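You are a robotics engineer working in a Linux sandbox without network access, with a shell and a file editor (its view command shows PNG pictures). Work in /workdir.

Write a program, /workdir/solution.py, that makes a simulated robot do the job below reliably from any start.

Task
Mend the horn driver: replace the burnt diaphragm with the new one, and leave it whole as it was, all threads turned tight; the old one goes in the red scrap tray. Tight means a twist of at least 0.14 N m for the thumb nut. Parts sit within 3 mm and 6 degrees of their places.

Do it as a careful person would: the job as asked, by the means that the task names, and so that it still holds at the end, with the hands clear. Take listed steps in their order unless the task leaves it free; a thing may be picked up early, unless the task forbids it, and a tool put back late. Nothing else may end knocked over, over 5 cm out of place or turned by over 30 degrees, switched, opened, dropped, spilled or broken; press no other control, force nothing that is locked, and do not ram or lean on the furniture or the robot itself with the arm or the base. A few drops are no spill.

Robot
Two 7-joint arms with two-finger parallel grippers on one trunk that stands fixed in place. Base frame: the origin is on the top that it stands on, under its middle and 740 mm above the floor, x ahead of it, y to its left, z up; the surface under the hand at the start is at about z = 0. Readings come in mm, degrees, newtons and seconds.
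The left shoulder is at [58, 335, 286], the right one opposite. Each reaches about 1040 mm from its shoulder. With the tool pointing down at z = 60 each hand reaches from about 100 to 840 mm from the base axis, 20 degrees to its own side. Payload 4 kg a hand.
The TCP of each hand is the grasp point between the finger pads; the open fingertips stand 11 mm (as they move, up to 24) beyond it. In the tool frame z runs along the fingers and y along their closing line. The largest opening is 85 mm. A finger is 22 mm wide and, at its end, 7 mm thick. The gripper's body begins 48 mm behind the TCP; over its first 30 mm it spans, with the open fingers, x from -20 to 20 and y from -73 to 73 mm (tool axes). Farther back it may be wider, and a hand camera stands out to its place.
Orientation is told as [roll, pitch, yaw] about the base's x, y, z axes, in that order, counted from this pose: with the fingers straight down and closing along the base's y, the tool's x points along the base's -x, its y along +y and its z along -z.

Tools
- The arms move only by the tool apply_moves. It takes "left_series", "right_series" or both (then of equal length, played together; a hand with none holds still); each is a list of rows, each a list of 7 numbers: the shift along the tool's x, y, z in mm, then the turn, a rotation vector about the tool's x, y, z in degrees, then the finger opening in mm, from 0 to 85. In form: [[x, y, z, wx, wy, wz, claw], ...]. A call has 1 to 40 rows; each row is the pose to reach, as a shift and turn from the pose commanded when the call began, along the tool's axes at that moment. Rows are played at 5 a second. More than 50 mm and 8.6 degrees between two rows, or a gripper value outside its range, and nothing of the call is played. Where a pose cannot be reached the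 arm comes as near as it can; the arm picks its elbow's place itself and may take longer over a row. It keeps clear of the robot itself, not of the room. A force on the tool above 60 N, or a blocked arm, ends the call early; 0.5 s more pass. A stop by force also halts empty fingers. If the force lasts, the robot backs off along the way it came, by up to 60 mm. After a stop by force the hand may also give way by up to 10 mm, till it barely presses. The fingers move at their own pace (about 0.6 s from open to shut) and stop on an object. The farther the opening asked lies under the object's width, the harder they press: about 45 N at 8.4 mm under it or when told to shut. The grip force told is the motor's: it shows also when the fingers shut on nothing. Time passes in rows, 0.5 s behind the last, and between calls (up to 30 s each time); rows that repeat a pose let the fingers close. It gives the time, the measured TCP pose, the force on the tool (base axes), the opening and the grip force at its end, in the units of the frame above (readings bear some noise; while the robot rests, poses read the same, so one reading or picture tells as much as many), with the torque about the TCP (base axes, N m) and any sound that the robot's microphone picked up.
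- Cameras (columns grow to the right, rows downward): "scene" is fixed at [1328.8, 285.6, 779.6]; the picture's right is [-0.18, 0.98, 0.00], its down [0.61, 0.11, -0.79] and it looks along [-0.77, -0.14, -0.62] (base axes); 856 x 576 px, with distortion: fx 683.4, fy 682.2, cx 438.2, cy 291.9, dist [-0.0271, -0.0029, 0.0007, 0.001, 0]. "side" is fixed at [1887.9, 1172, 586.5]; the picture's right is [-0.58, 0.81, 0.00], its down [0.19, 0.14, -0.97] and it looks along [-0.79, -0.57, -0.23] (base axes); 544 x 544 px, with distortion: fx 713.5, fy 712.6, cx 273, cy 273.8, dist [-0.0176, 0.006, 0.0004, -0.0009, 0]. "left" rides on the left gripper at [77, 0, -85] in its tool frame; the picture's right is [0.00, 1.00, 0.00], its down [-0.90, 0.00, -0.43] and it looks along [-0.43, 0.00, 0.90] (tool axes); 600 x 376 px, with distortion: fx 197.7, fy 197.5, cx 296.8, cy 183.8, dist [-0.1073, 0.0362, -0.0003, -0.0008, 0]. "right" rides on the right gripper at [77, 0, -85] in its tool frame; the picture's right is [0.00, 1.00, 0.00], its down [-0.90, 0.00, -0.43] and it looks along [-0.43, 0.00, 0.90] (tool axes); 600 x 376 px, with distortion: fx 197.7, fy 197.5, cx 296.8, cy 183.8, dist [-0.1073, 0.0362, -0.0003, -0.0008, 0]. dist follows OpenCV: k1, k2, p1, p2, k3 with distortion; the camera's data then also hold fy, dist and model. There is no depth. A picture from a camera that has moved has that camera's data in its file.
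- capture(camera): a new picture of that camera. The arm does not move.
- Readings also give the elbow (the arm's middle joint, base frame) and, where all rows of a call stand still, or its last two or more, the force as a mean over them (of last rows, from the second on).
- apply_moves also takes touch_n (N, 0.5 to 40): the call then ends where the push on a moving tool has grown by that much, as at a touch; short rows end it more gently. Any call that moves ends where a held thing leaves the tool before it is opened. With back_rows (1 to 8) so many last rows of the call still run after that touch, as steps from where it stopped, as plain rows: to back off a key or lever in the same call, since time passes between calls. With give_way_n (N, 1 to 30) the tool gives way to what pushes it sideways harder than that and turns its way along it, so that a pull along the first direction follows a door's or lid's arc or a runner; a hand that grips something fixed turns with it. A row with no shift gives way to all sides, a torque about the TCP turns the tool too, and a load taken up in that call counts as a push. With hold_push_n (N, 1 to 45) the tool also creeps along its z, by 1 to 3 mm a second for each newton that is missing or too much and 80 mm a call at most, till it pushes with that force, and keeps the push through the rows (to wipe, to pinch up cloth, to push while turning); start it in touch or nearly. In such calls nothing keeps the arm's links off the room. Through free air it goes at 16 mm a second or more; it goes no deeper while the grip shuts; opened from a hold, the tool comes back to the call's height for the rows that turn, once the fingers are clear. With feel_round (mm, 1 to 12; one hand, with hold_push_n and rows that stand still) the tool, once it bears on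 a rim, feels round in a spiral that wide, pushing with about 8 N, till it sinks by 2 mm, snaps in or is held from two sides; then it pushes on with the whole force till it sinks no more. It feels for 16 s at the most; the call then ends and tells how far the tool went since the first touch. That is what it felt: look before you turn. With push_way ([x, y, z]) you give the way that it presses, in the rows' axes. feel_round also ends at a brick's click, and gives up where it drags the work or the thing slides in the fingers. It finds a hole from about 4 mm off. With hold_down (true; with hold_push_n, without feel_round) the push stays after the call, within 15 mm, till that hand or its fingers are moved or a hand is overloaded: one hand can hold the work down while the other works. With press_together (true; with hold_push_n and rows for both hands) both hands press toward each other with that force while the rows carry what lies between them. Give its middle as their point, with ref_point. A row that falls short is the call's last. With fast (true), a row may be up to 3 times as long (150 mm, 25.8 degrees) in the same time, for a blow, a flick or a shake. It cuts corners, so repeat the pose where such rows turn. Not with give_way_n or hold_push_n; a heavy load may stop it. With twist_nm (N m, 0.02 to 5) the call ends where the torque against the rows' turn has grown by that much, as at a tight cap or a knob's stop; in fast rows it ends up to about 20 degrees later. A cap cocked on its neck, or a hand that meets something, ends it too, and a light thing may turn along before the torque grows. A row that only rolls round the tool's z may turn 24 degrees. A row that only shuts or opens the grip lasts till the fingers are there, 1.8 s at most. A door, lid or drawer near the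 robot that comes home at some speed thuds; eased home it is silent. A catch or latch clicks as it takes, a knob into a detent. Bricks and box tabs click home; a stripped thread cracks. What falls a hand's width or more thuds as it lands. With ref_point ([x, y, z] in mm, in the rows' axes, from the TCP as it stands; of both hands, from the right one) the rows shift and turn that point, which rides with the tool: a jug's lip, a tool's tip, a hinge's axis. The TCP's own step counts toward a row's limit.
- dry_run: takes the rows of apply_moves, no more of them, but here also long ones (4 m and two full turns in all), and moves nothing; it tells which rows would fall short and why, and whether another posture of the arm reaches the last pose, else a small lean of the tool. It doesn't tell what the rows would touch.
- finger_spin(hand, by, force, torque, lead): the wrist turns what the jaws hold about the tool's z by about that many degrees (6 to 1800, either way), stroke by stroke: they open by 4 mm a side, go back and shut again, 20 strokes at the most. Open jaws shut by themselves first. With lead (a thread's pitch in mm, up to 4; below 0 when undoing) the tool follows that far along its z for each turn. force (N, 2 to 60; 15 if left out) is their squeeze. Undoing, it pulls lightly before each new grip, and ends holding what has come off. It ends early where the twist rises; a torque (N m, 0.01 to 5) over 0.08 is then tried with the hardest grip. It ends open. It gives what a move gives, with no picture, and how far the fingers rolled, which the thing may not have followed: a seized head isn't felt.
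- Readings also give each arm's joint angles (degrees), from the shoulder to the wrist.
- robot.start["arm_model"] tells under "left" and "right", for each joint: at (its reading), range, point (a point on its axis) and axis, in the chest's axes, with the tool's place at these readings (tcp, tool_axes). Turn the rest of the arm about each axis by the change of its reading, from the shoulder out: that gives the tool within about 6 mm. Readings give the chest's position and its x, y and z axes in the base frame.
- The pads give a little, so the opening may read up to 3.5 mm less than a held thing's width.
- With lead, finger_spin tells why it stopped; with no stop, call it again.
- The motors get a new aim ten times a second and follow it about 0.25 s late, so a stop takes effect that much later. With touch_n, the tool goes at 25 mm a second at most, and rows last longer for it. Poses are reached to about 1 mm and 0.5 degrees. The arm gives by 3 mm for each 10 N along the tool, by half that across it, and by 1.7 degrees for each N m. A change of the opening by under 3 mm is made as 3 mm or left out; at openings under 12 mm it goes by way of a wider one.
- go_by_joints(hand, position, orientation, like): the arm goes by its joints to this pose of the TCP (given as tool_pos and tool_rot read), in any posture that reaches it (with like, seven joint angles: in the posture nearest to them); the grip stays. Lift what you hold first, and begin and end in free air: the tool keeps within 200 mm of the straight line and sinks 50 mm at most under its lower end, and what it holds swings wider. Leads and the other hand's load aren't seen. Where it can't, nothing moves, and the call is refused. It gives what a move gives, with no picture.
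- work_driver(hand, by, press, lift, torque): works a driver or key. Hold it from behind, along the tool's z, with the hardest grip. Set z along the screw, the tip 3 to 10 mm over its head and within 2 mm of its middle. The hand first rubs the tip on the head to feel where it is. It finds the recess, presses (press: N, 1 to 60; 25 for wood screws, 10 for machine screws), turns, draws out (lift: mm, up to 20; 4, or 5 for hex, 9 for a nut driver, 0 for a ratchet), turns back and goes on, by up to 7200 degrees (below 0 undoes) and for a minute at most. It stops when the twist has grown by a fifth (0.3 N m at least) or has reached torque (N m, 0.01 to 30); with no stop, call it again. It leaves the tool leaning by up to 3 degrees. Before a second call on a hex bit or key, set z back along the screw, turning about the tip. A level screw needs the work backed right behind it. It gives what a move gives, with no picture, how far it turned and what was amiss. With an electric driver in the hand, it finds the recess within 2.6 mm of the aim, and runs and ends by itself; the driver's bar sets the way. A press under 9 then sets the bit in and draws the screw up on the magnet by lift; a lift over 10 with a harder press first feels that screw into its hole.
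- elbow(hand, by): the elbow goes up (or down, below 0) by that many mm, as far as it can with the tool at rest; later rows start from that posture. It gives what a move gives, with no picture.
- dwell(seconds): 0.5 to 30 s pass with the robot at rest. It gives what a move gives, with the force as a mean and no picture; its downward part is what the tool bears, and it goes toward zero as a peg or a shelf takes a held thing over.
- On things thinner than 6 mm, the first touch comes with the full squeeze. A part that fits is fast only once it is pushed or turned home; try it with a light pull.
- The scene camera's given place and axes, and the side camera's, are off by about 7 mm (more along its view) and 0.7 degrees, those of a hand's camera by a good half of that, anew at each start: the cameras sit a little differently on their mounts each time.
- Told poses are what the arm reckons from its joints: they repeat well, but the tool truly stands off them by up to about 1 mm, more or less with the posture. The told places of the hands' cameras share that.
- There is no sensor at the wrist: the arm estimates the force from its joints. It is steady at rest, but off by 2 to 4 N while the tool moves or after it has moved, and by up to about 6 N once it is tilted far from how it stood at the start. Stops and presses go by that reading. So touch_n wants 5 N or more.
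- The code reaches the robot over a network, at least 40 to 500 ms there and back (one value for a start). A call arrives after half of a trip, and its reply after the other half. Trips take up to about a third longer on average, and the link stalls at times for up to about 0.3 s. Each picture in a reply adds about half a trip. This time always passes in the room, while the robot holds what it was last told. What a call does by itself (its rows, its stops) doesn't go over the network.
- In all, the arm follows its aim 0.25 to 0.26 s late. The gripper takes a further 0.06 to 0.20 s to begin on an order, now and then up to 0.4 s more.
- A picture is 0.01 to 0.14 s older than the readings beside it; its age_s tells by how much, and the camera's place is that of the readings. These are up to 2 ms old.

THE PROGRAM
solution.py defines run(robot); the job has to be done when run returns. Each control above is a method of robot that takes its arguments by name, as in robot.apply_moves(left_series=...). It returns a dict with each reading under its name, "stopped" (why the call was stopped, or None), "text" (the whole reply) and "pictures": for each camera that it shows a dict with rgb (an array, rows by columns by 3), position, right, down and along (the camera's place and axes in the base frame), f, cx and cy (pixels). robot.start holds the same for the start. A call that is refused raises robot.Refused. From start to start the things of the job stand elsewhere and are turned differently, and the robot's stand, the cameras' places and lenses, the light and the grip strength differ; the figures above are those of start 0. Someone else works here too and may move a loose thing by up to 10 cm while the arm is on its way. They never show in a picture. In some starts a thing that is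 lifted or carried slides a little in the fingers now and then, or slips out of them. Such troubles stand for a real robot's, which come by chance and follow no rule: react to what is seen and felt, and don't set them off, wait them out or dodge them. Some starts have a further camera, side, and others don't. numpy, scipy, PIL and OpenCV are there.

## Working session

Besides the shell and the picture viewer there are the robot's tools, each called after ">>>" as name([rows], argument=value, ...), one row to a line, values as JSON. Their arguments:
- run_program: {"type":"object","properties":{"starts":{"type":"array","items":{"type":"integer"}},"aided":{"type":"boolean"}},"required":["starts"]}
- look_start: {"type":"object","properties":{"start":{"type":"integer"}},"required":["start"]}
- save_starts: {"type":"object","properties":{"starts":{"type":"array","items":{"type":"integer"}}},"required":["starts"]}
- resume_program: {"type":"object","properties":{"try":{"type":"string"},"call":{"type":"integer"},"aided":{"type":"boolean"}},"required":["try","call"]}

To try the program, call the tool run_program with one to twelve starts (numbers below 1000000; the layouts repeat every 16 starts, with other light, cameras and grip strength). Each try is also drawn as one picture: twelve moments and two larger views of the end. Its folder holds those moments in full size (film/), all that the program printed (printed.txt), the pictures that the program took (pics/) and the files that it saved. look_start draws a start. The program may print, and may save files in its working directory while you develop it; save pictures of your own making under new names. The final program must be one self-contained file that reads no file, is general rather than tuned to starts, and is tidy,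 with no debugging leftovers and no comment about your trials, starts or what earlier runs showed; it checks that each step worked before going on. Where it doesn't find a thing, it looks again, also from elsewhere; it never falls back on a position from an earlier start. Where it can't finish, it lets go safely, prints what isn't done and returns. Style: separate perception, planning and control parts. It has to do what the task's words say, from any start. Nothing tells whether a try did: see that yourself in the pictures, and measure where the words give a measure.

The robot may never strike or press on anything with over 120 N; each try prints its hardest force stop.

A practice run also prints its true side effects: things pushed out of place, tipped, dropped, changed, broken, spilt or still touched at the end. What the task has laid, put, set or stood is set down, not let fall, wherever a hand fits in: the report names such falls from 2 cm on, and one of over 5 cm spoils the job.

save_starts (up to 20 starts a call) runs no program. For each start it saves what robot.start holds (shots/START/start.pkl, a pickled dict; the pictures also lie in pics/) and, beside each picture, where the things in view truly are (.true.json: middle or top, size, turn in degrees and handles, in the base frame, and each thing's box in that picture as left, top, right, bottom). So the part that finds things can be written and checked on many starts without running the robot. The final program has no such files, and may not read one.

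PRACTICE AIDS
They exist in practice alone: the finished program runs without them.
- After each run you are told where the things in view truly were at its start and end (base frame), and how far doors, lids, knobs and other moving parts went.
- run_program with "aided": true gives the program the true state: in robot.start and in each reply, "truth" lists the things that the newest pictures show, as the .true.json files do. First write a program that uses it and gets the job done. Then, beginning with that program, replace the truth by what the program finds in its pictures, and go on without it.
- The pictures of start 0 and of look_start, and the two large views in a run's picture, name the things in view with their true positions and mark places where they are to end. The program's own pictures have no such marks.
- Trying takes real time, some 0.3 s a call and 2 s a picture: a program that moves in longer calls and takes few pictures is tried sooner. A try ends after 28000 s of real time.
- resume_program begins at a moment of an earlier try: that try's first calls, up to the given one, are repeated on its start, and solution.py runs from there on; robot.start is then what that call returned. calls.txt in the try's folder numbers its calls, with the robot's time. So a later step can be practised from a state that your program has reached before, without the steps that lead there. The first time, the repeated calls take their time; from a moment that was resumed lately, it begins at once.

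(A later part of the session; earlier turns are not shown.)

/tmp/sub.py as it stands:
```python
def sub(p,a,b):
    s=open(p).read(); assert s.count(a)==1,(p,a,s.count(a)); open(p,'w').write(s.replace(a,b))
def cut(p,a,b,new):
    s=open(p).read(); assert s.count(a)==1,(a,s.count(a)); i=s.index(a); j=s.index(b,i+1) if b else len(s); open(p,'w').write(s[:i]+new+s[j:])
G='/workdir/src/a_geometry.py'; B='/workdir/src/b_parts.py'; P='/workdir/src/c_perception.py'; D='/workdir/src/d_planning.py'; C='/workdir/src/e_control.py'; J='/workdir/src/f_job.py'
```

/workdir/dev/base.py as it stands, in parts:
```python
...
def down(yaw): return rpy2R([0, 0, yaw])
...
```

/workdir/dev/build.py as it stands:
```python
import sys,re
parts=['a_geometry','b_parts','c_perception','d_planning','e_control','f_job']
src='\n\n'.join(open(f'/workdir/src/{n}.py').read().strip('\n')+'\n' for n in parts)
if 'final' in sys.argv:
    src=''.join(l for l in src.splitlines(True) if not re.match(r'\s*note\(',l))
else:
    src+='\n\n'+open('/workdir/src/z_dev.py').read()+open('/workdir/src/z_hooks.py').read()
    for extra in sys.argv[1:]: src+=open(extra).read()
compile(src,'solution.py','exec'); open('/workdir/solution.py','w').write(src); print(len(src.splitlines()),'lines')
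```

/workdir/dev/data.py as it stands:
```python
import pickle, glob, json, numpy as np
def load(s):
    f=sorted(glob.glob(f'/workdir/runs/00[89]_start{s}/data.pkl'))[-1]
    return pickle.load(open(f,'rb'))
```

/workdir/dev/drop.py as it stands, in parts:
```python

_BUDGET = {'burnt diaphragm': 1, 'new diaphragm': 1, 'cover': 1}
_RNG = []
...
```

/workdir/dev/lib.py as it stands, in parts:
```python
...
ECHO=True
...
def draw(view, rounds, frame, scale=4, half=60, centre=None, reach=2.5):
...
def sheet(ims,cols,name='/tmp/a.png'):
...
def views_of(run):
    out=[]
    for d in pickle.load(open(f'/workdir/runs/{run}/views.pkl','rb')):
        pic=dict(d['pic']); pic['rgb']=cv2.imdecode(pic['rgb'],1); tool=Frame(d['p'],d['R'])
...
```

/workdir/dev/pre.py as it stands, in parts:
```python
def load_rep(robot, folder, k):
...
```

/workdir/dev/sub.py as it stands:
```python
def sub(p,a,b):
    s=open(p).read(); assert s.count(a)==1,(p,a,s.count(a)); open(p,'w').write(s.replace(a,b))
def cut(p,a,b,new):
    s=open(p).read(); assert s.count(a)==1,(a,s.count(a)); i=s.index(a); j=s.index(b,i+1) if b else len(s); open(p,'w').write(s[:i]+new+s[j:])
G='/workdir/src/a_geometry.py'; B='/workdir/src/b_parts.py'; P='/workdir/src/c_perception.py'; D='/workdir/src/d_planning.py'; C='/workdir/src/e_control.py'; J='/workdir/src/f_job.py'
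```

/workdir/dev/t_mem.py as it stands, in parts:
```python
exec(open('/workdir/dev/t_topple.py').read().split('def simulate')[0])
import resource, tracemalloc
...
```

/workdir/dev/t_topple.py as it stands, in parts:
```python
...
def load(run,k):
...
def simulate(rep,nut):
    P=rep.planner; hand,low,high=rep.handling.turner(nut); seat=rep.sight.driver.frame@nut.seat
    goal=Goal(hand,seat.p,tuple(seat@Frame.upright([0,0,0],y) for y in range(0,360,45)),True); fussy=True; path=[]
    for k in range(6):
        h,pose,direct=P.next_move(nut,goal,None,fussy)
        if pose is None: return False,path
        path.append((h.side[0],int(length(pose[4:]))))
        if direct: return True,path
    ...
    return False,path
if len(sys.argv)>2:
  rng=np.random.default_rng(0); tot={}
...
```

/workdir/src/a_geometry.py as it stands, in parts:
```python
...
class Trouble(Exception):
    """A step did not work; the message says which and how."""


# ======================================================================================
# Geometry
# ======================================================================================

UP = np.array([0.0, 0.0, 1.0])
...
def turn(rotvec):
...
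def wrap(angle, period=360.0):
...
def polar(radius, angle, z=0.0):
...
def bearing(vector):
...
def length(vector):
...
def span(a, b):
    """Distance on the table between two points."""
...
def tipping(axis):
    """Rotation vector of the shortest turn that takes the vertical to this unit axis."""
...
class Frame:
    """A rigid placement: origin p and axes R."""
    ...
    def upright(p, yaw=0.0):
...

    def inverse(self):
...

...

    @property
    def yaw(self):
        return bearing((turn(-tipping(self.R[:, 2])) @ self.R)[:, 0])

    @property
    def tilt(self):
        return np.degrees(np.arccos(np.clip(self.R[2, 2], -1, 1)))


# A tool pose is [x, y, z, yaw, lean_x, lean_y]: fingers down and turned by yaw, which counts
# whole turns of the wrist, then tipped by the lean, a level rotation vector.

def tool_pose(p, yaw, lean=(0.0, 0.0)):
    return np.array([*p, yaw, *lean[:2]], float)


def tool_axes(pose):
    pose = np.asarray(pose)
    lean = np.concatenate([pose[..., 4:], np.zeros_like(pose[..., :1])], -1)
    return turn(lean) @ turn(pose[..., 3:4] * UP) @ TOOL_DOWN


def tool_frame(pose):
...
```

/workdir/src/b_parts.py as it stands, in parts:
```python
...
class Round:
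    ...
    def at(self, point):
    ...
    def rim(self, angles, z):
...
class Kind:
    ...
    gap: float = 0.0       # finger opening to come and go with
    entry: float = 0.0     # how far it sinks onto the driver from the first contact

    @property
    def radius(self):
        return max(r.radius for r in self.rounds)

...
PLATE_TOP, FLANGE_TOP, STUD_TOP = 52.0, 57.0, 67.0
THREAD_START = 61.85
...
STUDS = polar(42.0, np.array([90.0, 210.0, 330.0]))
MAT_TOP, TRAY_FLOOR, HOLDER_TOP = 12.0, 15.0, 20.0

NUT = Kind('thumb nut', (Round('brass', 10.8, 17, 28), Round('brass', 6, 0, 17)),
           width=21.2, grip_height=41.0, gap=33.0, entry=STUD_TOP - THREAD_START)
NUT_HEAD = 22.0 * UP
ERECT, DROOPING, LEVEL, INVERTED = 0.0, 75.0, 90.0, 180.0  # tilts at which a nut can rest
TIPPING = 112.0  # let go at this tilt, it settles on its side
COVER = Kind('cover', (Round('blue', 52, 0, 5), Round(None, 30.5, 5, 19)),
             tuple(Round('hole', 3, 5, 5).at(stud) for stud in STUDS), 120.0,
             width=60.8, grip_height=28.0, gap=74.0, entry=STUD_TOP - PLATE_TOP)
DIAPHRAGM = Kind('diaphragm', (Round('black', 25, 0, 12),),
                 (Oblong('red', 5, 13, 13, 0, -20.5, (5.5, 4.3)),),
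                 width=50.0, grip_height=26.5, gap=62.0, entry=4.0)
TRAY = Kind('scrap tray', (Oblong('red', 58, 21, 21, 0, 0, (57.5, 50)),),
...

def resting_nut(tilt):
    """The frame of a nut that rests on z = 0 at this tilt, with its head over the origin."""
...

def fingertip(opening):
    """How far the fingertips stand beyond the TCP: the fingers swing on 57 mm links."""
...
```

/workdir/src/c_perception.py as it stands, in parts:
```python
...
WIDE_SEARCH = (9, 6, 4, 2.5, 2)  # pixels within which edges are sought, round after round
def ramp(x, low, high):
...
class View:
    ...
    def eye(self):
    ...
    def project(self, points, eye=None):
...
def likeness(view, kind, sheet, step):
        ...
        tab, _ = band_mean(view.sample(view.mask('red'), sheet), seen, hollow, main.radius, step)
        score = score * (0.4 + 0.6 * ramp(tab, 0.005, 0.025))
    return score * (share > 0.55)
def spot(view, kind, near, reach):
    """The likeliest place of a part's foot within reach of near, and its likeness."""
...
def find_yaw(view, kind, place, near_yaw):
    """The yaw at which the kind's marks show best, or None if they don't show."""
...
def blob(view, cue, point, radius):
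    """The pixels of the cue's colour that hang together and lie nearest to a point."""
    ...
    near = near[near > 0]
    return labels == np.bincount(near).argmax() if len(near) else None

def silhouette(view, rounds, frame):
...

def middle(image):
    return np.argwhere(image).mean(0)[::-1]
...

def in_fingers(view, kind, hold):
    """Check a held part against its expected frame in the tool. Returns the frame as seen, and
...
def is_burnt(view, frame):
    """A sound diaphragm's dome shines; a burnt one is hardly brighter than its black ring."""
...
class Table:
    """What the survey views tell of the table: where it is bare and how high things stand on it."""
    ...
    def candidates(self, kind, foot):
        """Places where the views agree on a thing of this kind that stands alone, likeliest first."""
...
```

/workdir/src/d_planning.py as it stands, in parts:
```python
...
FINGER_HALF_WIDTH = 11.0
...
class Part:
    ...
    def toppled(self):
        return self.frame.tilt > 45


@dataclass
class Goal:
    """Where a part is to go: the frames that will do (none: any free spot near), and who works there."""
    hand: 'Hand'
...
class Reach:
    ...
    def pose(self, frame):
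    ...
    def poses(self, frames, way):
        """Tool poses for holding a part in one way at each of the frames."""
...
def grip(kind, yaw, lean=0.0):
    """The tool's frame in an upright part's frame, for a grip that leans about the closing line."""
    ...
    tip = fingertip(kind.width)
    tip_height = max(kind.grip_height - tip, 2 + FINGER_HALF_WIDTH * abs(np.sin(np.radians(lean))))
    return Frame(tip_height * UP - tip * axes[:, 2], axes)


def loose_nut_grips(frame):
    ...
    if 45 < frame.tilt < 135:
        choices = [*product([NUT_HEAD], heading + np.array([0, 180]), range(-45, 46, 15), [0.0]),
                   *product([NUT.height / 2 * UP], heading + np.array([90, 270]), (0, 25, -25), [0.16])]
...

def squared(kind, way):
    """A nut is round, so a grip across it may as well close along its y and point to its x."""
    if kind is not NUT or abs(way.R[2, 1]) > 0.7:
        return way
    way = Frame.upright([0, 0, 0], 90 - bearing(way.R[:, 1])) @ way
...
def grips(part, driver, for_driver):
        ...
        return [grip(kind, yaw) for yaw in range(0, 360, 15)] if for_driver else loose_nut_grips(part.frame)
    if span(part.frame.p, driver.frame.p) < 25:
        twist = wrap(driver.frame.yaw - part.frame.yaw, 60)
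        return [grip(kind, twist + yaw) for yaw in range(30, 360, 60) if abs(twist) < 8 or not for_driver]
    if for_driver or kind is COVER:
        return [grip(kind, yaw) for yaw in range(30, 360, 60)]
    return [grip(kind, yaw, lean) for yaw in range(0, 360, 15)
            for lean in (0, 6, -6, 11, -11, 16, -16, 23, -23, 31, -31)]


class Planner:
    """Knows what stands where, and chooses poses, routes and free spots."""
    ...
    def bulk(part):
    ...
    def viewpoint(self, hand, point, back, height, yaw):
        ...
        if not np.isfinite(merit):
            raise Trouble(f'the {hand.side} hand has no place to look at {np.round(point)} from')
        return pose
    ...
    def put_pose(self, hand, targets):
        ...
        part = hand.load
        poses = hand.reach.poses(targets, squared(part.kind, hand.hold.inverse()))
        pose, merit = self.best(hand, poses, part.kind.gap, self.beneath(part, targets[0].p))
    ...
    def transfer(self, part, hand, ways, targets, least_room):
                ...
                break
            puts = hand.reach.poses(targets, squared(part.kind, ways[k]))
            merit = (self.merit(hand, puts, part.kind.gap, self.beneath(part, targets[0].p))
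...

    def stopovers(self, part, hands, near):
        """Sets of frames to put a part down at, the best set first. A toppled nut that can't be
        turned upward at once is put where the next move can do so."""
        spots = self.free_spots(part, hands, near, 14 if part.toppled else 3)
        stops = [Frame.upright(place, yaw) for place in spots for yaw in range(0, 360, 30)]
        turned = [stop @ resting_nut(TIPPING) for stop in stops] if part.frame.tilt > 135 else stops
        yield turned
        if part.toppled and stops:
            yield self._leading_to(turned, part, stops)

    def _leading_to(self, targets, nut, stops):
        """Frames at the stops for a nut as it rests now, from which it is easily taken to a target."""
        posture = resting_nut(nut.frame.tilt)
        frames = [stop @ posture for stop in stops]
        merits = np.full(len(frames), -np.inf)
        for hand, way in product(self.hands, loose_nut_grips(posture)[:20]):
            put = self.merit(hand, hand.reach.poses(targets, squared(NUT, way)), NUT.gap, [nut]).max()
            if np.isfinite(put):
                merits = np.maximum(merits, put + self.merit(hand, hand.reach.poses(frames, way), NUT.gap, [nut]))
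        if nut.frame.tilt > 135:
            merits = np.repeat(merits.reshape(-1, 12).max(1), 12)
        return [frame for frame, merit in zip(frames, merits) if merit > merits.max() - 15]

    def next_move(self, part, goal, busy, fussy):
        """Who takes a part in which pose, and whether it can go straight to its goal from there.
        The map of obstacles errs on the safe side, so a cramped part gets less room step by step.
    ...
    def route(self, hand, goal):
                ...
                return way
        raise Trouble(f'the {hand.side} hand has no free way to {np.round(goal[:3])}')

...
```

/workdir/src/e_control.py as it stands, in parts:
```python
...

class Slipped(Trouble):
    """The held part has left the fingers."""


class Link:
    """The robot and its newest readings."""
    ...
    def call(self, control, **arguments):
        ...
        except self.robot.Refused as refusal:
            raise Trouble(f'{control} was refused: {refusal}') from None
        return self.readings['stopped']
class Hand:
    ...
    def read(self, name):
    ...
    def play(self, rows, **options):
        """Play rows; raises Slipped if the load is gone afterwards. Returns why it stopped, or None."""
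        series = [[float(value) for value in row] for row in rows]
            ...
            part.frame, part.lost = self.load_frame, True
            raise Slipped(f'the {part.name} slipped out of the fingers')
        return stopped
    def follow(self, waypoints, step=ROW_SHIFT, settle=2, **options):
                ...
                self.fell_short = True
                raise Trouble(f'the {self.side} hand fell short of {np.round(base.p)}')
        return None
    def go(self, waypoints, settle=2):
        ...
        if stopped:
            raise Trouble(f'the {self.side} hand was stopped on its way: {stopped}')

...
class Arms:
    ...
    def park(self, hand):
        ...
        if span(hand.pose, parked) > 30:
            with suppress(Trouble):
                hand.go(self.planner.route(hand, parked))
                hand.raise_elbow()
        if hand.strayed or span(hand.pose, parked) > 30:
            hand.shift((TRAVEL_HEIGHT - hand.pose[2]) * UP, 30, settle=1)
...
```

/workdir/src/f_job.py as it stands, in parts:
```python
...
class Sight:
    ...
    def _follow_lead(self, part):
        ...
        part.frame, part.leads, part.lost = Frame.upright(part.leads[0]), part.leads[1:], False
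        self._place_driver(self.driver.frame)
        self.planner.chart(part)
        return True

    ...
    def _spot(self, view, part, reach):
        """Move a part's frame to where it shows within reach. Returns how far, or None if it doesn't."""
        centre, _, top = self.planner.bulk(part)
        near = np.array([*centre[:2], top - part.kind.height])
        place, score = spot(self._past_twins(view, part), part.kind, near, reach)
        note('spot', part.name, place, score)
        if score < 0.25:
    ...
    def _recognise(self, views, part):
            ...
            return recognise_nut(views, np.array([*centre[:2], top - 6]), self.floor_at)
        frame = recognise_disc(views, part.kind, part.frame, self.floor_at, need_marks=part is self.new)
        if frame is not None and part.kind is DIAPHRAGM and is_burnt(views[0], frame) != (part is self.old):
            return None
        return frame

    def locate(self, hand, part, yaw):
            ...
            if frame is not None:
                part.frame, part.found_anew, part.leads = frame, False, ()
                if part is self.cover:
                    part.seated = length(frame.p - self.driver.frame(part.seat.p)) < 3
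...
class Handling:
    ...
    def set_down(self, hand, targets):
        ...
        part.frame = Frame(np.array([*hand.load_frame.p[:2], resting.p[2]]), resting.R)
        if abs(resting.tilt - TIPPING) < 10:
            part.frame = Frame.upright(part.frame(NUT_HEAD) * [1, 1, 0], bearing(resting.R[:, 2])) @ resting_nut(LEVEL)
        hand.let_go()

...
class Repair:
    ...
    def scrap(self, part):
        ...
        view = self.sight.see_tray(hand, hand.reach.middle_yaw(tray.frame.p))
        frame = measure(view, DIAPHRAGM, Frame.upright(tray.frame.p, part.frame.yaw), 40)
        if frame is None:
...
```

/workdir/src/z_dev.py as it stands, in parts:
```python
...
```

View /tmp/a.png

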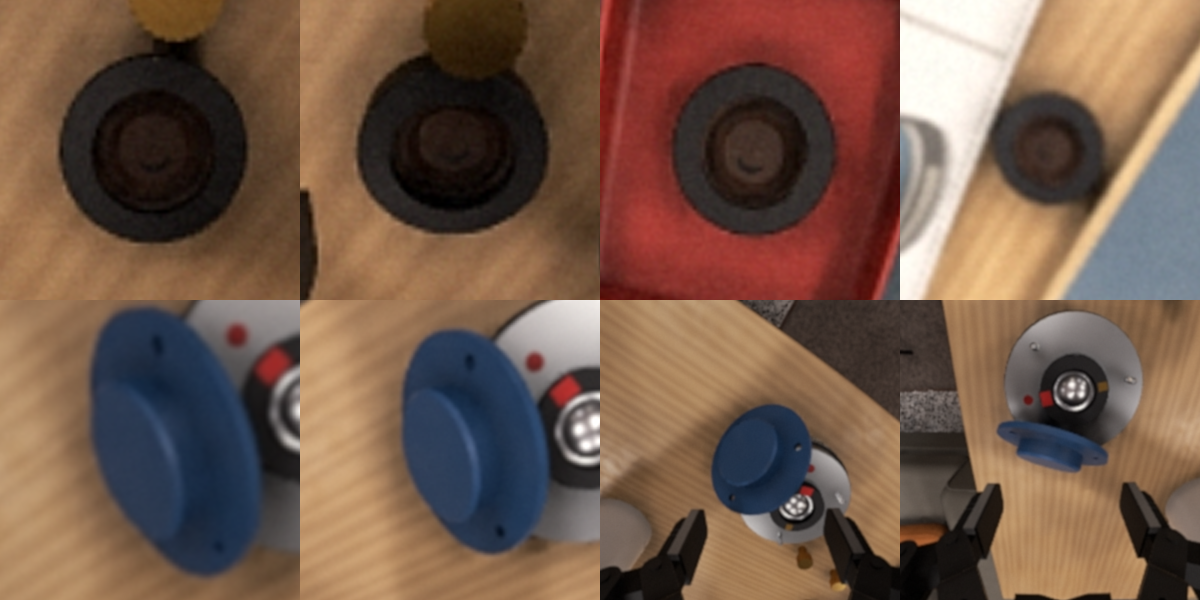

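```bash
cd /workdir && cp -r src /tmp/src_v1 && cat > /tmp/e4.py <<'EOF'
exec(open('/workdir/dev/sub.py').read())
import re
# ---- parts
sub(B, """    entry: float = 0.0     # how far it sinks onto the driver from the first contact
""", """    entry: float = 0.0     # how far it sinks onto the driver from the first contact
    ledge: float = 0.0     # height of what lies under the fingertips
    tipping: tuple = ()    # overturned, it is let go at the first tilt and settles at the second
""")
sub(B, """    @property
    def corners(self):
        return np.concatenate([one.rim(np.arange(0, 360, 45), z) for one in self.rounds for z in (one.foot, one.top)])

    def width_in(self, hold):
        \"\"\"Its width between the pads, when held at this frame in the tool.\"\"\"
        return self.height if abs(hold.R[1, 2]) > 0.7 else self.width

    @property
    def shape(self):
        \"\"\"The rounds whose edges can be seen.\"\"\"
        return self.rounds + (() if isinstance(self.rounds[0], Oblong) else self.marks)
""", """    @property
    def middle(self):
        return (self.rounds[0].foot + self.rounds[0].top) / 2 * UP

    @property
    def corners(self):
        return np.concatenate([one.rim(np.arange(0, 360, 45), z) for one in self.rounds for z in (one.foot, one.top)])

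    @property
    def shape(self):
        \"\"\"The rounds whose edges can be seen.\"\"\"
        return self.rounds + (() if isinstance(self.rounds[0], Oblong) else self.marks)

    def width_in(self, hold):
        \"\"\"Its width between the pads, when held at this frame in the tool.\"\"\"
        return self.height if abs(hold.R[1, 2]) > 0.7 else self.width

    def resting(self, tilt):
        \"\"\"Its frame when it rests on z = 0 at this tilt, with its middle over the origin.\"\"\"
        tilted = Frame(np.zeros(3), turn([0, tilt, 0]))
        return Frame(-np.array([tilted(self.middle)[0], 0, tilted(self.corners)[:, 2].min()]), tilted.R)
""")
sub(B, """MAT_TOP, TRAY_FLOOR, HOLDER_TOP = 12.0, 15.0, 20.0
""", """MAT_TOP, TRAY_FLOOR, HOLDER_TOP = 12.0, 15.0, 20.0
ERECT, DROOPING, LEVEL, INVERTED = 0.0, 75.0, 90.0, 180.0  # tilts at which a nut can rest
""")
sub(B, """entry=STUD_TOP - THREAD_START)
NUT_HEAD = 22.0 * UP
ERECT, DROOPING, LEVEL, INVERTED = 0.0, 75.0, 90.0, 180.0  # tilts at which a nut can rest
TIPPING = 112.0  # let go at this tilt, it settles on its side
""", """entry=STUD_TOP - THREAD_START, tipping=(112.0, LEVEL))
""")
sub(B, "entry=STUD_TOP - PLATE_TOP)", "entry=STUD_TOP - PLATE_TOP, ledge=5.0)")
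sub(B, "gap=62.0, entry=4.0)", "gap=62.0, entry=4.0, tipping=(68.0, ERECT))")
cut(B, "def resting_nut(tilt):", "def fingertip(opening):", "")
# ---- perception
sub(P, "score * (0.4 + 0.6 * ramp(tab, 0.005, 0.025))", "score * (0.55 + 0.45 * ramp(tab, 0.005, 0.025))")
cut(P, "def middle(image):", "def in_fingers(", '''class Blobs:
    """The patches of a part's colour round a point in several views, and where their middle lies."""

    def __init__(self, views, kind, point):
        self.views, self.kind = views, kind
        self.patches = [blob(view, kind.rounds[0].cue, point, 14) for view in views]
        self.found = all(patch.any() for patch in self.patches)
        self.centre = self._centre_of(self.patches, point) if self.found else point

    def _centre_of(self, shapes, near):
        middles = [np.argwhere(shape).mean(0)[::-1] for shape in shapes]
        return least_squares(lambda p: np.concatenate([v.project(p) - m for v, m in zip(self.views, middles)]), near).x

    def _shapes(self, frame):
        return [silhouette(view, self.kind.rounds, frame) for view in self.views]

    def _match(self, posture, floor):
        place = self.centre - posture(self.kind.middle)
        shapes = self._shapes(Frame.upright(place) @ posture)
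        if all(shape.any() for shape in shapes):
            place = place + self.centre - self._centre_of(shapes, self.centre)
        frame = Frame.upright([*place[:2], place[2] if floor is None else floor]) @ posture
        return np.mean([(s & p).sum() / (s | p).sum() for s, p in zip(self._shapes(frame), self.patches)]), frame

    def best(self, postures, floor=None):
        """How well the part covers the patches in the best of these postures, and its frame then."""
        return max((self._match(posture, floor) for posture in postures), key=lambda pair: pair[0])


def recognise_nut(views, head, floor_at):
    """The frame of the nut whose head is near this point, in whatever posture it rests, or None."""
    blobs = Blobs(views, NUT, head)
    if not blobs.found:
        return None
    floor = floor_at(blobs.centre)
    best, best_score = None, 0
    for tilt in (ERECT, DROOPING, LEVEL, INVERTED):
        lies = tilt in (DROOPING, LEVEL)
        overlap, frame = blobs.best([Frame.upright([0, 0, 0], yaw) @ NUT.resting(tilt)
                                     for yaw in range(0, 360 if lies else 1, 20)], floor)
        frame, support = fit(views, NUT.rounds, frame, (3, 3, 4 * (floor is None), 0, 0, 15 * lies))
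        score = 2 * overlap + support + 0.1 * (tilt == ERECT)
        note('nut', frame.p, frame.tilt, blobs.centre, floor, overlap, support, score)
        if overlap > 0.5 and support > 0.4 and score > best_score:
            best, best_score = frame, score
    return best


def recognise_disc(views, kind, near, floor_at):
    """The frame of the cover or a diaphragm near this frame, also where it rests high or aslant,
    or None. A diaphragm that shows no tab lies upside down."""
    best, best_support, marked = None, 0.45, False
    middle = near(kind.middle)
    for z in dict.fromkeys(np.round([middle[2] - kind.middle[2], 0, MAT_TOP, HOLDER_TOP, 35, PLATE_TOP, 65])):
        ray = middle - views[0].eye.p
        guess = middle - kind.middle + ray * (z + kind.middle[2] - middle[2]) / ray[2]
        place, _ = spot(views[0], kind, guess, 15)
        yaws = [yaw for yaw in (find_yaw(view, kind, place, near.yaw) for view in views) if yaw is not None]
        frame, support = fit(views, kind.shape if yaws else kind.rounds, Frame.upright(place, [*yaws, near.yaw][0]),
                             (5,) * 6, reaches=WIDE_SEARCH)
        support -= 0.15 * (not yaws)
        note('disc', kind.name, z, frame.p, frame.yaw, frame.tilt, yaws, support)
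        if support > best_support:
            best, best_support, marked = frame, support, bool(yaws)
        if support > 0.7:
            break
    if best is None:
        return recognise_leaning(views, kind, near)
    if best.tilt < 4:
        floor = floor_at(best.p)
        z = floor if floor is not None and abs(floor - best.p[2]) < 3 else best.p[2]
        best, _ = fit(views, kind.shape if marked else kind.rounds, Frame.upright([*best.p[:2], z], best.yaw),
                      (2, 2, 0, 0, 0, 2), reaches=(3, 2))
    return best if marked or kind is COVER else best @ kind.resting(INVERTED)


def recognise_leaning(views, kind, near):
    """The frame of a disc near this frame that leans steeply on something, or None."""
    blobs = Blobs(views, kind, near(kind.middle))
    if not blobs.found:
        return None
    best, best_support = None, 0.45
    for tilt in (30, 45, 60, 75):
        overlap, frame = blobs.best([Frame(np.zeros(3), turn(polar(tilt, heading)) @ turn(near.yaw * UP))
                                     for heading in range(0, 360, 20)])
        frame, support = fit(views, kind.rounds, frame, (5, 5, 5, 10, 10, 0), frame.R, WIDE_SEARCH)
        note('leaning', kind.name, frame.p, frame.tilt, bearing(frame.R[:, 2]), overlap, support)
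        if overlap > 0.6 and support > best_support:
            best, best_support = frame, support
    return best


''')
sub(P, "    return labels == np.bincount(near).argmax() if len(near) else None", "    return labels == (np.bincount(near).argmax() if len(near) else -1)")
# ---- planning
sub(D, """    tip_height = max(kind.grip_height - tip, 2 + FINGER_HALF_WIDTH * abs(np.sin(np.radians(lean))))
    return Frame(tip_height * UP - tip * axes[:, 2], axes)
""", """    tip_height = max(kind.grip_height - tip, kind.ledge + 2 + FINGER_HALF_WIDTH * abs(axes[2, 0]))
    past_axis = polar(max(abs(lean) - 35, 0) / 5, bearing(axes[:, 2]))
    return Frame(tip_height * UP + past_axis - tip * axes[:, 2], axes)
""")
sub(D, """def squared(kind, way):
    \"\"\"A nut is round, so a grip across it may as well close along its y and point to its x.\"\"\"
    if kind is not NUT or abs(way.R[2, 1]) > 0.7:
""", """def squared(kind, way, target):
    \"\"\"Where a round part's turn about its own axis doesn't matter, a grip across it may as well
    close along its y and point to its x.\"\"\"
    if (kind is not NUT and target.tilt < 45) or abs(way.R[2, 1]) > 0.7:
""")
sub(D, """    if span(part.frame.p, driver.frame.p) < 25:
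        twist = wrap(driver.frame.yaw - part.frame.yaw, 60)
        return [grip(kind, twist + yaw) for yaw in range(30, 360, 60) if abs(twist) < 8 or not for_driver]
    if for_driver or kind is COVER:
        return [grip(kind, yaw) for yaw in range(30, 360, 60)]
    return [grip(kind, yaw, lean) for yaw in range(0, 360, 15)
            for lean in (0, 6, -6, 11, -11, 16, -16, 23, -23, 31, -31)]
""", """    if part.overturned:
        return [kind.resting(INVERTED) @ way for way in
                (grip(kind, yaw, lean) for yaw in range(0, 360, 15) for lean in (0, 64, -64, 70, -70))]
    if span(part.frame.p, driver.frame.p) < 25 and part.frame.tilt < 20:
        twist = wrap(driver.frame.yaw - part.frame.yaw, 60)
        return [grip(kind, twist + yaw) for yaw in range(30, 360, 60) if abs(twist) < 8 or not for_driver]
    if for_driver or (kind is COVER and part.frame.tilt < 10):
        return [grip(kind, yaw) for yaw in range(30, 360, 60)]
    return [grip(kind, yaw, lean) for yaw in range(0, 360, 15)
            for lean in (0, 6, -6, 11, -11, 16, -16, 23, -23, 31, -31, 42, -42) if abs(lean) < 35 or part.toppled]
""")
sub(D, """        return self.frame.tilt > 45
""", """        return self.frame.tilt > 45

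    @property
    def overturned(self):
        return self.frame.tilt > 135
""")
sub(D, "squared(part.kind, hand.hold.inverse()))", "squared(part.kind, hand.hold.inverse(), targets[0]))")
sub(D, "squared(part.kind, ways[k]))", "squared(part.kind, ways[k], targets[0]))")
cut(D, "    def stopovers(self, part, hands, near):", "    def next_move(", '''    def stopovers(self, part, hands, near):
        """Sets of frames to put a part down at, the best set first. A toppled part that can't be
        turned upward at once is put where the next move can do so."""
        spots = self.free_spots(part, hands, near, 14 if part.toppled else 3)
        stops = [Frame.upright(place, yaw) for place in spots for yaw in range(0, 360, 30)]
        turned = [stop @ part.kind.resting(part.kind.tipping[0]) for stop in stops] if part.overturned else stops
        yield turned
        if stops and (part.overturned or part.toppled and part.kind is NUT):
            yield self._leading_to(turned, part, stops)

    def _leading_to(self, targets, part, stops):
        """Frames at the stops for a part as it rests now, from which it is easily taken to a target."""
        kind, posture = part.kind, part.kind.resting(part.frame.tilt)
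        frames = [stop @ posture for stop in stops]
        merits = np.full(len(frames), -np.inf)
        for hand, way in product(self.hands, grips(replace(part, frame=posture), self.driver, False)[:20]):
            puts = hand.reach.poses(targets, squared(kind, way, targets[0]))
            put = self.merit(hand, puts, kind.gap, [part]).max()
            if np.isfinite(put):
                merits = np.maximum(merits, put + self.merit(hand, hand.reach.poses(frames, way), kind.gap, [part]))
        if part.overturned:
            merits = np.repeat(merits.reshape(-1, 12).max(1), 12)
        return [frame for frame, merit in zip(frames, merits) if merit > merits.max() - 15]

''')
t = open(D).read().replace('NUT_HEAD', 'NUT.middle'); open(D, 'w').write(t)
# ---- control
sub(C, """            with suppress(Trouble):
                hand.go(self.planner.route(hand, parked))
                hand.raise_elbow()
""", """            with suppress(Hindered):
                hand.go(self.planner.route(hand, parked))
                hand.raise_elbow()
""")
sub(C, '''class Slipped(Trouble):
    """The held part has left the fingers."""


''', '')
sub(G, '''    """A step did not work; the message says which and how."""
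''', '''    """A step did not work; the message says which and how."""


class Hindered(Trouble):
    """A hand did not get to where it was to go."""
''')
sub(C, "raise Trouble(f'{control} was refused", "raise Hindered(f'{control} was refused")
sub(C, "raise Trouble(f'the {self.side} hand fell short", "raise Hindered(f'the {self.side} hand fell short")
sub(C, "raise Trouble(f'the {self.side} hand was stopped", "raise Hindered(f'the {self.side} hand was stopped")
sub(C, "raise Slipped(", "raise Trouble(")
sub(C, '"""Play rows; raises Slipped if the load is gone afterwards. Returns why it stopped, or None."""', '"""Play rows, and check that the load is still there. Returns why it stopped, or None."""')
sub(D, "raise Trouble(f'the {hand.side} hand has no free way", "raise Hindered(f'the {hand.side} hand has no free way")
# ---- job
sub(J, """        frame = recognise_disc(views, part.kind, part.frame, self.floor_at, need_marks=part is self.new)
        if frame is not None and part.kind is DIAPHRAGM and is_burnt(views[0], frame) != (part is self.old):
            return None
        return frame
""", """        frame = recognise_disc(views, part.kind, part.frame, self.floor_at)
        if frame is None or part.kind is COVER:
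            return frame
        face_up = frame @ DIAPHRAGM.resting(INVERTED) if frame.tilt > 135 else frame
        if is_burnt(views[0], face_up) != (part is self.old):
            return None
        return face_up if part is self.old else frame
""")
sub(J, """            centre, _, top = self.planner.bulk(part)
            view = self.look(hand, centre, 50, top + 75, yaw + turned)
""", """            centre, _, top = self.planner.bulk(part)
            top = max(top, 2 * part.kind.radius * part.found_anew)
            view = self.look(hand, centre, 50, top + 75, yaw + turned)
""")
sub(J, """                part.frame, part.found_anew, part.leads = frame, False, ()
""", """                from_afar = top > part.frame(part.kind.corners)[:, 2].max() + 20
                part.frame, part.found_anew, part.leads = frame, False, ()
""")
sub(J, """                    self._place_driver(self.driver.frame)
                return True
""", """                    self._place_driver(self.driver.frame)
                return not from_afar
""")
sub(J, """        if abs(resting.tilt - TIPPING) < 10:
            part.frame = Frame.upright(part.frame(NUT_HEAD) * [1, 1, 0], bearing(resting.R[:, 2])) @ resting_nut(LEVEL)
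""", """        if part.kind.tipping and abs(resting.tilt - part.kind.tipping[0]) < 10:
            part.frame = (Frame.upright(part.frame(part.kind.middle) * [1, 1, 0], bearing(resting.R[:, 2]))
                          @ part.kind.resting(part.kind.tipping[1]))
""")
sub(J, "Frame.upright(tray.frame.p, part.frame.yaw), 40)", "Frame.upright(tray.frame.p, part.frame.yaw), 40, need_marks=False)")
EOF
python3 /tmp/e4.py && python3 dev/build.py final && python3 dev/lint.py
cat > /tmp/t1.py <<'EOF'
exec(open('/workdir/dev/lib.py').read())
c = views_of('022_start28'); ims = []
for i, p in ((55, [171,527,0]), (57, [183,527,0]), (59, [167,527,0])):
    t = time.time(); ECHO = i == 55
    note = (lambda *a: print(*[_fmt(x) for x in a]) if a[0] == 'leaning' else None)
    f = recognise_disc(c[i:i+2], COVER, Frame.upright(p, -47), lambda p: None); print(i, _fmt(f), f and f([0,0,9.5]).round(1), time.time() - t)
    if f: ims += [draw(v, COVER.rounds, f, 2, 100) for v in c[i:i+2]]
a = views_of('022_start32'); note = lambda *a: print(*[_fmt(x) for x in a])
print(_fmt(recognise_disc(a[38:40], DIAPHRAGM, Frame.upright([360,233,0], 100), lambda p: 0.0)))
sheet(ims, 3)
EOF
python3 /tmp/t1.py
```

```text
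2156 lines
unused def run
unused arg edges eye
leaning cover [168.23, 534.25, 40.42] 52.62 162.07 0.66 1.0
leaning cover [168.23, 534.25, 40.42] 52.62 162.08 0.82 1.0
leaning cover [168.22, 534.25, 40.41] 52.61 162.06 0.84 1.0
leaning cover [175.25, 532.87, 37.82] 70.64 6.13 0.77 0.46
55 F[168.23, 534.25, 40.42] yaw -53.4 tilt 52.6 [161.  536.6  46.2] 1.7946219444274902
leaning cover [179.45, 534.26, 43.33] 33.3 30.32 0.9 0.44
leaning cover [168.48, 534.32, 40.9] 53.33 162.2 0.87 0.94
leaning cover [168.49, 534.32, 40.9] 53.32 162.19 0.9 0.94
leaning cover [168.48, 534.32, 40.91] 53.33 162.21 0.71 0.93
57 F[168.48, 534.32, 40.9] yaw -49.7 tilt 53.3 [161.2 536.6  46.6] 1.7208607196807861
leaning cover [173.32, 536.05, 46.62] 49.75 160.18 0.39 0.34
leaning cover [168.34, 534.3, 41.1] 52.74 162.4 0.54 0.97
leaning cover [168.36, 534.31, 41.11] 52.73 162.39 0.73 0.97
leaning cover [182.9, 526.29, 44.73] 73.95 169.89 0.7 0.19
59 F[168.36, 534.31, 41.11] yaw -50.4 tilt 52.7 [161.1 536.6  46.9] 1.7392055988311768
disc diaphragm 0.0 [360.62, 233.0, 0.51] 104.89 0.8 [] 0.74
F[360.43, 232.97, 12.0] yaw -76.0 tilt 180.0
```

```bash
cd /workdir && sed -i "s/if 100<nut.frame.tilt<130: nut.frame=.*/if nut.kind.tipping and abs(nut.frame.tilt-nut.kind.tipping[0])<10: nut.frame=Frame.upright(nut.frame(nut.kind.middle)*[1,1,0],bearing(nut.frame.R[:,2])+np.random.normal()*10)@nut.kind.resting(np.random.choice([75,90]) if nut.kind is NUT else 0)/; s/resting_nut(/NUT.resting(/g" dev/t_topple.py && python3 - <<'EOF'
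p='/workdir/dev/t_topple.py'; s=open(p).read()
s=s.replace("""    P=rep.planner; hand,low,high=rep.handling.turner(nut); seat=rep.sight.driver.frame@nut.seat
    goal=Goal(hand,seat.p,tuple(seat@Frame.upright([0,0,0],y) for y in range(0,360,45)),True); fussy=True; path=[]
""","""    P=rep.planner; hand=rep.handling.turner(nut)[0] if nut.kind is NUT else rep.worker(); seat=rep.sight.driver.frame@nut.seat
    goal=Goal(hand,seat.p,tuple(seat@Frame.upright([0,0,0],y) for y in range(0,360 if nut.kind is NUT else 1,45)),True); fussy=True; path=[]
""").replace("path.append((h.side[0],int(length(pose[4:]))))","path.append(h.side[0]+str(int(length(pose[4:]))))")
open(p,'w').write(s)
EOF
cat > dev/t_disc.py <<'EOF'
exec(open('/workdir/dev/t_topple.py').read().split('if len(sys.argv)>2')[0])
rng=np.random.default_rng(0); mode=sys.argv[1]
for run in sys.argv[3:]:
    rep=load(run,6 if mode=='ring' else 7); t=time.time(); out=[]; S=rep.sight
    for i in range(int(sys.argv[2])):
        part=S.new if mode=='ring' else S.cover; keep=part.frame
        if mode=='ring':
            while True:
                p=np.array([rng.uniform(200,650),rng.uniform(-250,500),0])
                if rep.planner.table.at(rep.planner.elbow_room,p)>30 and all(span(p,o.frame.p)>o.kind.radius+30 for o in S.parts if o is not part): break
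            part.frame=Frame.upright(p,rng.uniform(0,360))@DIAPHRAGM.resting(180)
        else:
            b=rng.uniform(0,360); tilt=rng.uniform(30,60); a=np.radians(tilt)
            p=S.driver.frame.p+polar(57+52/np.tan(a)-52*np.cos(a),b,52*np.sin(a)); part.frame=Frame(p,turn(polar(tilt,b+90))@turn(UP*rng.uniform(0,360)))
            if any(span(p,o.frame.p)<65 for o in S.nuts): part.frame=keep; continue
        ok,path=simulate(rep,part); part.frame=keep
        out.append(('' if ok else f'FAIL{p.round()}')+'-'.join(path))
    print(run,S.driver.frame.p[:2].round(),round(time.time()-t),*out)
EOF
(timeout 550 python3 dev/t_disc.py ring 6 022_start28 022_start22 022_start23 022_start24 022_start33 > /tmp/o1.txt 2>&1 &  timeout 550 python3 dev/t_disc.py cover 8 022_start28 022_start22 022_start23 022_start24 022_start33 > /tmp/o2.txt 2>&1; wait); cat /tmp/o1.txt /tmp/o2.txt
```

```text
022_start28 [221. 517.] 29 r63-l70-l0 FAIL[201. 393.   0.] r0-l70-l0 l0-l70-l0 FAIL[334. 254.   0.] l64-l69-l0
022_start22 [360. 171.] 33 l0-l69-r0 l0-l69-r0 l0-l69-l0 r70-r10-r0 r63-r69-r10-r0 l0-l69-l0
022_start23 [363. 367.] 32 l0-r69-l0 r0-r69-l0 l0-r70-l0 l0-r70-l0 r0-r70-l0 FAIL[257. 399.   0.]
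022_start24 [437. 282.] 25 l0-l70-l0 l70-l0 l0-l70-l0 FAIL[282. 410.   0.] r70-l0 FAIL[240. 486.   0.]
022_start33 [294. 243.] 25 r0-l70-l0 l0-l70-l0 l70-l0 l0-l70-l0 l0-l70-l0 l0-l70-l0
022_start28 [221. 518.] 2 r20-l0 l23-l0 l58-l0 l23-l0 l24-l0 l42 l50-l0
022_start22 [360. 170.] 2 l27-l0 l18-l0 l29-r0 r40-l0 r31-r0 r6-l0
022_start23 [362. 367.] 3 l24-l0 l50-l0 l4-l0 FAIL[387. 286.  31.] l16-l0 r16-l0 l47-l0 l25-l0
022_start24 [436. 282.] 1 r28-l0 l19-l0 r29-l0 l15-l0 l19-l0 l26-l0
022_start33 [295. 241.] 3 l48-l0 l21-r0 l34-r0 r43 l35-l0 l28-r0 l34-r0 l49-r0
```

```bash
cd /workdir && cat > /tmp/e5.py <<'EOF'
exec(open('/workdir/dev/sub.py').read())
cut(D, "    if part.overturned:\n        return [kind.resting", "class Planner:", '''    if span(part.frame.p, driver.frame.p) < 25 and not part.toppled:
        twist = wrap(driver.frame.yaw - part.frame.yaw, 60)
        return [grip(kind, twist + yaw) for yaw in range(30, 360, 60) if abs(twist) < 8 or not for_driver]
    if for_driver or (kind is COVER and not part.toppled):
        return [grip(kind, yaw) for yaw in range(30, 360, 60)]
    leans = np.array((6, 11, 16, 23, 31) + ((64, 70) if part.overturned else (42,) if part.toppled else ()))
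    upper_side = kind.resting(INVERTED * part.overturned)
    return [upper_side @ grip(kind, yaw, lean) for yaw in range(0, 360, 15) for lean in (0, *leans, *-leans)]


''')
sub(D, "return self.frame.tilt > 45", "return self.frame.tilt > 20")
EOF
python3 /tmp/e5.py; (timeout 550 python3 dev/t_disc.py ring 6 022_start28 022_start23 022_start24 > /tmp/o1.txt 2>&1 &  timeout 550 python3 dev/t_topple.py 12 021_start17 021_start20 021_start27 > /tmp/o2.txt 2>&1; wait); cat /tmp/o1.txt /tmp/o2.txt; grep -E "cover slipped" -B3 -A2 runs/022_start28/log.txt | cut -c1-100; sed -n 280,286p runs/022_start28/calls.txt; cat dev/t_sv.py | head -30
```

```text
022_start28 [221. 517.] 32 r22-l69-l0 r6-l70-l0 r0-l70-l0 l0-l70-l0 r10-l69-l0 r10-l69-l0
022_start23 [363. 367.] 46 l10-l70-l0 r0-r69-l0 l0-r70-l0 l0-r70-l0 r0-r70-l0 r10-r69-l0
022_start24 [437. 282.] 36 l0-l70-l0 l70-l0 l0-l70-l0 l15-l70-l0 r70-l0 l15-l70-l0
021_start17 [294. 243.] 38 []
021_start20 [242. 253.] 28 []
021_start27 [497. 364.] 29 []
{False: (np.float64(1.0), 27), True: (np.float64(1.0), 9)}
  672.1 held cover [0.57, 0.05, 27.8] [0.05, -0.04, 0.15] [0.0, -0.07, 0.18] 0.83
  672.1 measure horn driver [220.4, 518.51, 0.0] -166.89 0.97 -165.35 0.61
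  673.5 DROP cover F[159.72, 535.51, 108.35] yaw -46.9 tilt 0.1
  676.8 TROUBLE the cover slipped out of the fingers
  682.8    #285 view 53 left [156.0, 478.0, 200.0, -124.0] j3 -19.0 horn driv [221, 518, 34] -167; n
  682.8 search cover [0.65, 0.0, 0.49] [[170.0, 530.0], [-100.0, -800.0], [190.0, 530.0]]
280 675.4 s apply_moves
281 676.8 s apply_moves
282 678.3 s apply_moves
283 679.7 s apply_moves
284 682.8 s apply_moves
285 682.9 s capture
286 687.2 s apply_moves
exec(open('/workdir/dev/lib.py').read())
ims=[]
for run in ('010_start0','010_start14'):
    vs=[v for v in views_of(run) if v.side=='right']
    for v in vs[1:5]:
        ims.append(cv2.resize(np.uint8(v.rgb)[...,::-1],(480,301)))
        sh = grid((100, 900), (-600, 500), 8); c = v.sample(colour_channels(v.rgb, 1.2), sh)[v.shows(sh)]
        print(run,len(c),((c[:,0]>.3)&(c[:,2]>4.3)).sum(),np.percentile(c[:,0],[50,75,90,95]).round(2),v.wood_colour())
sheet(ims,4)
```

```bash
cd /workdir && cat > dev/t_cand.py <<'EOF'
exec(open('/workdir/dev/lib.py').read()); note=lambda *a:None
import re,glob
for run in sys.argv[1:]:
    run=run.split('/')[-1]
    if not os.path.exists(f'runs/{run}/views.pkl'): continue
    log=open(f'runs/{run}/log.txt').read().split(' survey ')[0]; n=len(re.findall(r' view \d+',log))
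    vs=views_of(run)[:n]; tr=[t for v in vs for t in v.d['truth'] or [] if t['name']=='new diaphragm'][0]
    T=Table(vs); print(run,n,[int(span(p,tr['centre'])) for p in T.candidates(DIAPHRAGM,HOLDER_TOP)],end='; ',flush=True)
EOF
(python3 dev/t_cand.py runs/021_* > /tmp/o1.txt 2>&1 & python3 dev/t_cand.py runs/022_* > /tmp/o2.txt 2>&1; wait); cat /tmp/o1.txt /tmp/o2.txt
cat > /tmp/x.py <<'EOF'
@guarded
def run(robot):
    rep = load_rep(robot, '022_start28', 7); H, P, S = rep.handling, rep.planner, rep.sight
    right, left = rep.arms.hands; left.link.readings = robot.start; left.claw = 70; rep.arms.busy = left
    S.cover.frame = Frame.upright([160, 535, 108], -47); S.cover.lost = True
    rep.attempt(rep.put_on, S.cover); print('cover on')
    rep.attempt(rep.take_off, S.cover)
    rep.attempt(rep.take_off, S.new)
    S.new.frame = S.new.frame @ DIAPHRAGM.resting(180)
    keep = Sight.locate; Sight.locate = lambda *a: True
    for k in range(3):
        H.fetch(S.new, Goal(left, S.driver.frame.p))
        if not S.new.overturned: break
    Sight.locate = keep
    note('NOW INVERTED'); S.new.lost = True
    rep.attempt(rep.put_on, S.new); print('new on')
    rep.attempt(rep.put_on, S.cover); print('cover on')
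EOF
python3 dev/build.py /tmp/pre.py /tmp/x.py
```

```text
021_start16 11 [2, 209, 748]; 021_start17 12 [3, 203, 831]; 021_start18 15 [5, 691, 680]; 021_start19 11 [7, 814, 198]; 021_start20 12 [3, 216, 732]; 021_start21 15 [2, 683, 744]; 021_start26 12 [2, 542, 868]; 021_start27 14 [3, 190, 684]; 021_start29 15 [1, 233, 186]; 021_start30 13 [7, 264, 831]; 021_start31 13 [5, 170, 769]; 022_start22 13 [1, 597, 632]; 022_start23 13 [7, 676, 645]; 022_start24 14 [1, 726, 835]; 022_start25 13 [5, 748, 664]; 022_start28 12 [2, 199, 163]; 022_start32 11 [4, 793, 737]; 022_start33 12 [3, 830, 835]; 022_start36 12 [2, 219, 770]; 022_start43 14 [5, 678, 180]; 022_start46 13 [10, 889, 836]; 2315 lines
```

>>> resume_program(try="022_start28", call=283, aided=true)

```text
start 28: the program ran to its end; ended at 850 s after 80 calls; force stops 0; side effects: w driver board is still touched; picture: runs/023_start28/film.png
truly, at the start (base frame, mm): horn driver middle [220.0, 518.0, 34.0], turned -166.0 degrees; new diaphragm middle [681.0, -272.0, 27.0], turned 1.0 degrees; driver back cover middle [220.0, 518.0, 62.0], turned -166.0 degrees; thumb nut middle [230.0, 477.0, 71.0], turned -166.0 degrees; thumb nut middle [251.0, 547.0, 71.0], turned -166.0 degrees; thumb nut middle [180.0, 530.0, 71.0], turned -166.0 degrees; red scrap tray top [645.0, -148.0, 15.0], turned 149.0 degrees; horn driver leaflet middle [481.0, 141.0, 133.0], turned 8.0 degrees; teal tour t-shirt middle [584.0, 449.0, 41.0], its own corners (two of the hem, then the upper outer ends) [[540.0, 313.0, 2.0], [566.0, 449.0, 1.0], [661.0, 363.0, 3.0], [505.0, 379.0, 1.0]], the middle of its top edge [593.0, 588.0, 9.0], 13% lying open; horn driver work board middle [520.0, -214.0,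 10.0], turned 1.0 degrees; scrap tray middle [645.0, -148.0, 24.0], turned 149.0 degrees
truly, at the end (base frame, mm): horn driver middle [221.0, 518.0, 34.0], turned -167.0 degrees; new diaphragm middle [560.0, -6.0, 7.0], turned 60.0 degrees; driver back cover middle [380.0, 535.0, 10.0], turned 179.0 degrees; thumb nut middle [305.0, 431.0, 14.0], turned -37.0 degrees; thumb nut middle [380.0, 415.0, 14.0], turned -75.0 degrees; thumb nut middle [395.0, 326.0, 14.0], turned -85.0 degrees; burnt diaphragm middle [645.0, -147.0, 23.0], turned 180.0 degrees; red scrap tray top [645.0, -148.0, 15.0], turned 149.0 degrees; scrap tray middle [645.0, -148.0, 24.0], turned 149.0 degrees; horn driver leaflet middle [481.0, 141.0, 133.0], turned 8.0 degrees; horn driver work board middle [520.0, -214.0, 10.0], turned 1.0 degrees
cover on
Traceback (most recent call last):
  File "solution.py", line 2284, in run
    try: f(robot)
         ~^^^^^^^
  File "solution.py", line 2310, in run
    H.fetch(S.new, Goal(left, S.driver.frame.p))
    ~~~~~~~^^^^^^^^^^^^^^^^^^^^^^^^^^^^^^^^^^^^^
  File "solution.py", line 1898, in fetch
    self.grasp(hand, part, pose)
    ~~~~~~~~~~^^^^^^^^^^^^^^^^^^
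  File "solution.py", line 1867, in grasp
    raise Trouble(f'the fingers met something on their way down to the {part.name}')
<run_path>.Trouble: the fingers met something on their way down to the new diaphragm
```

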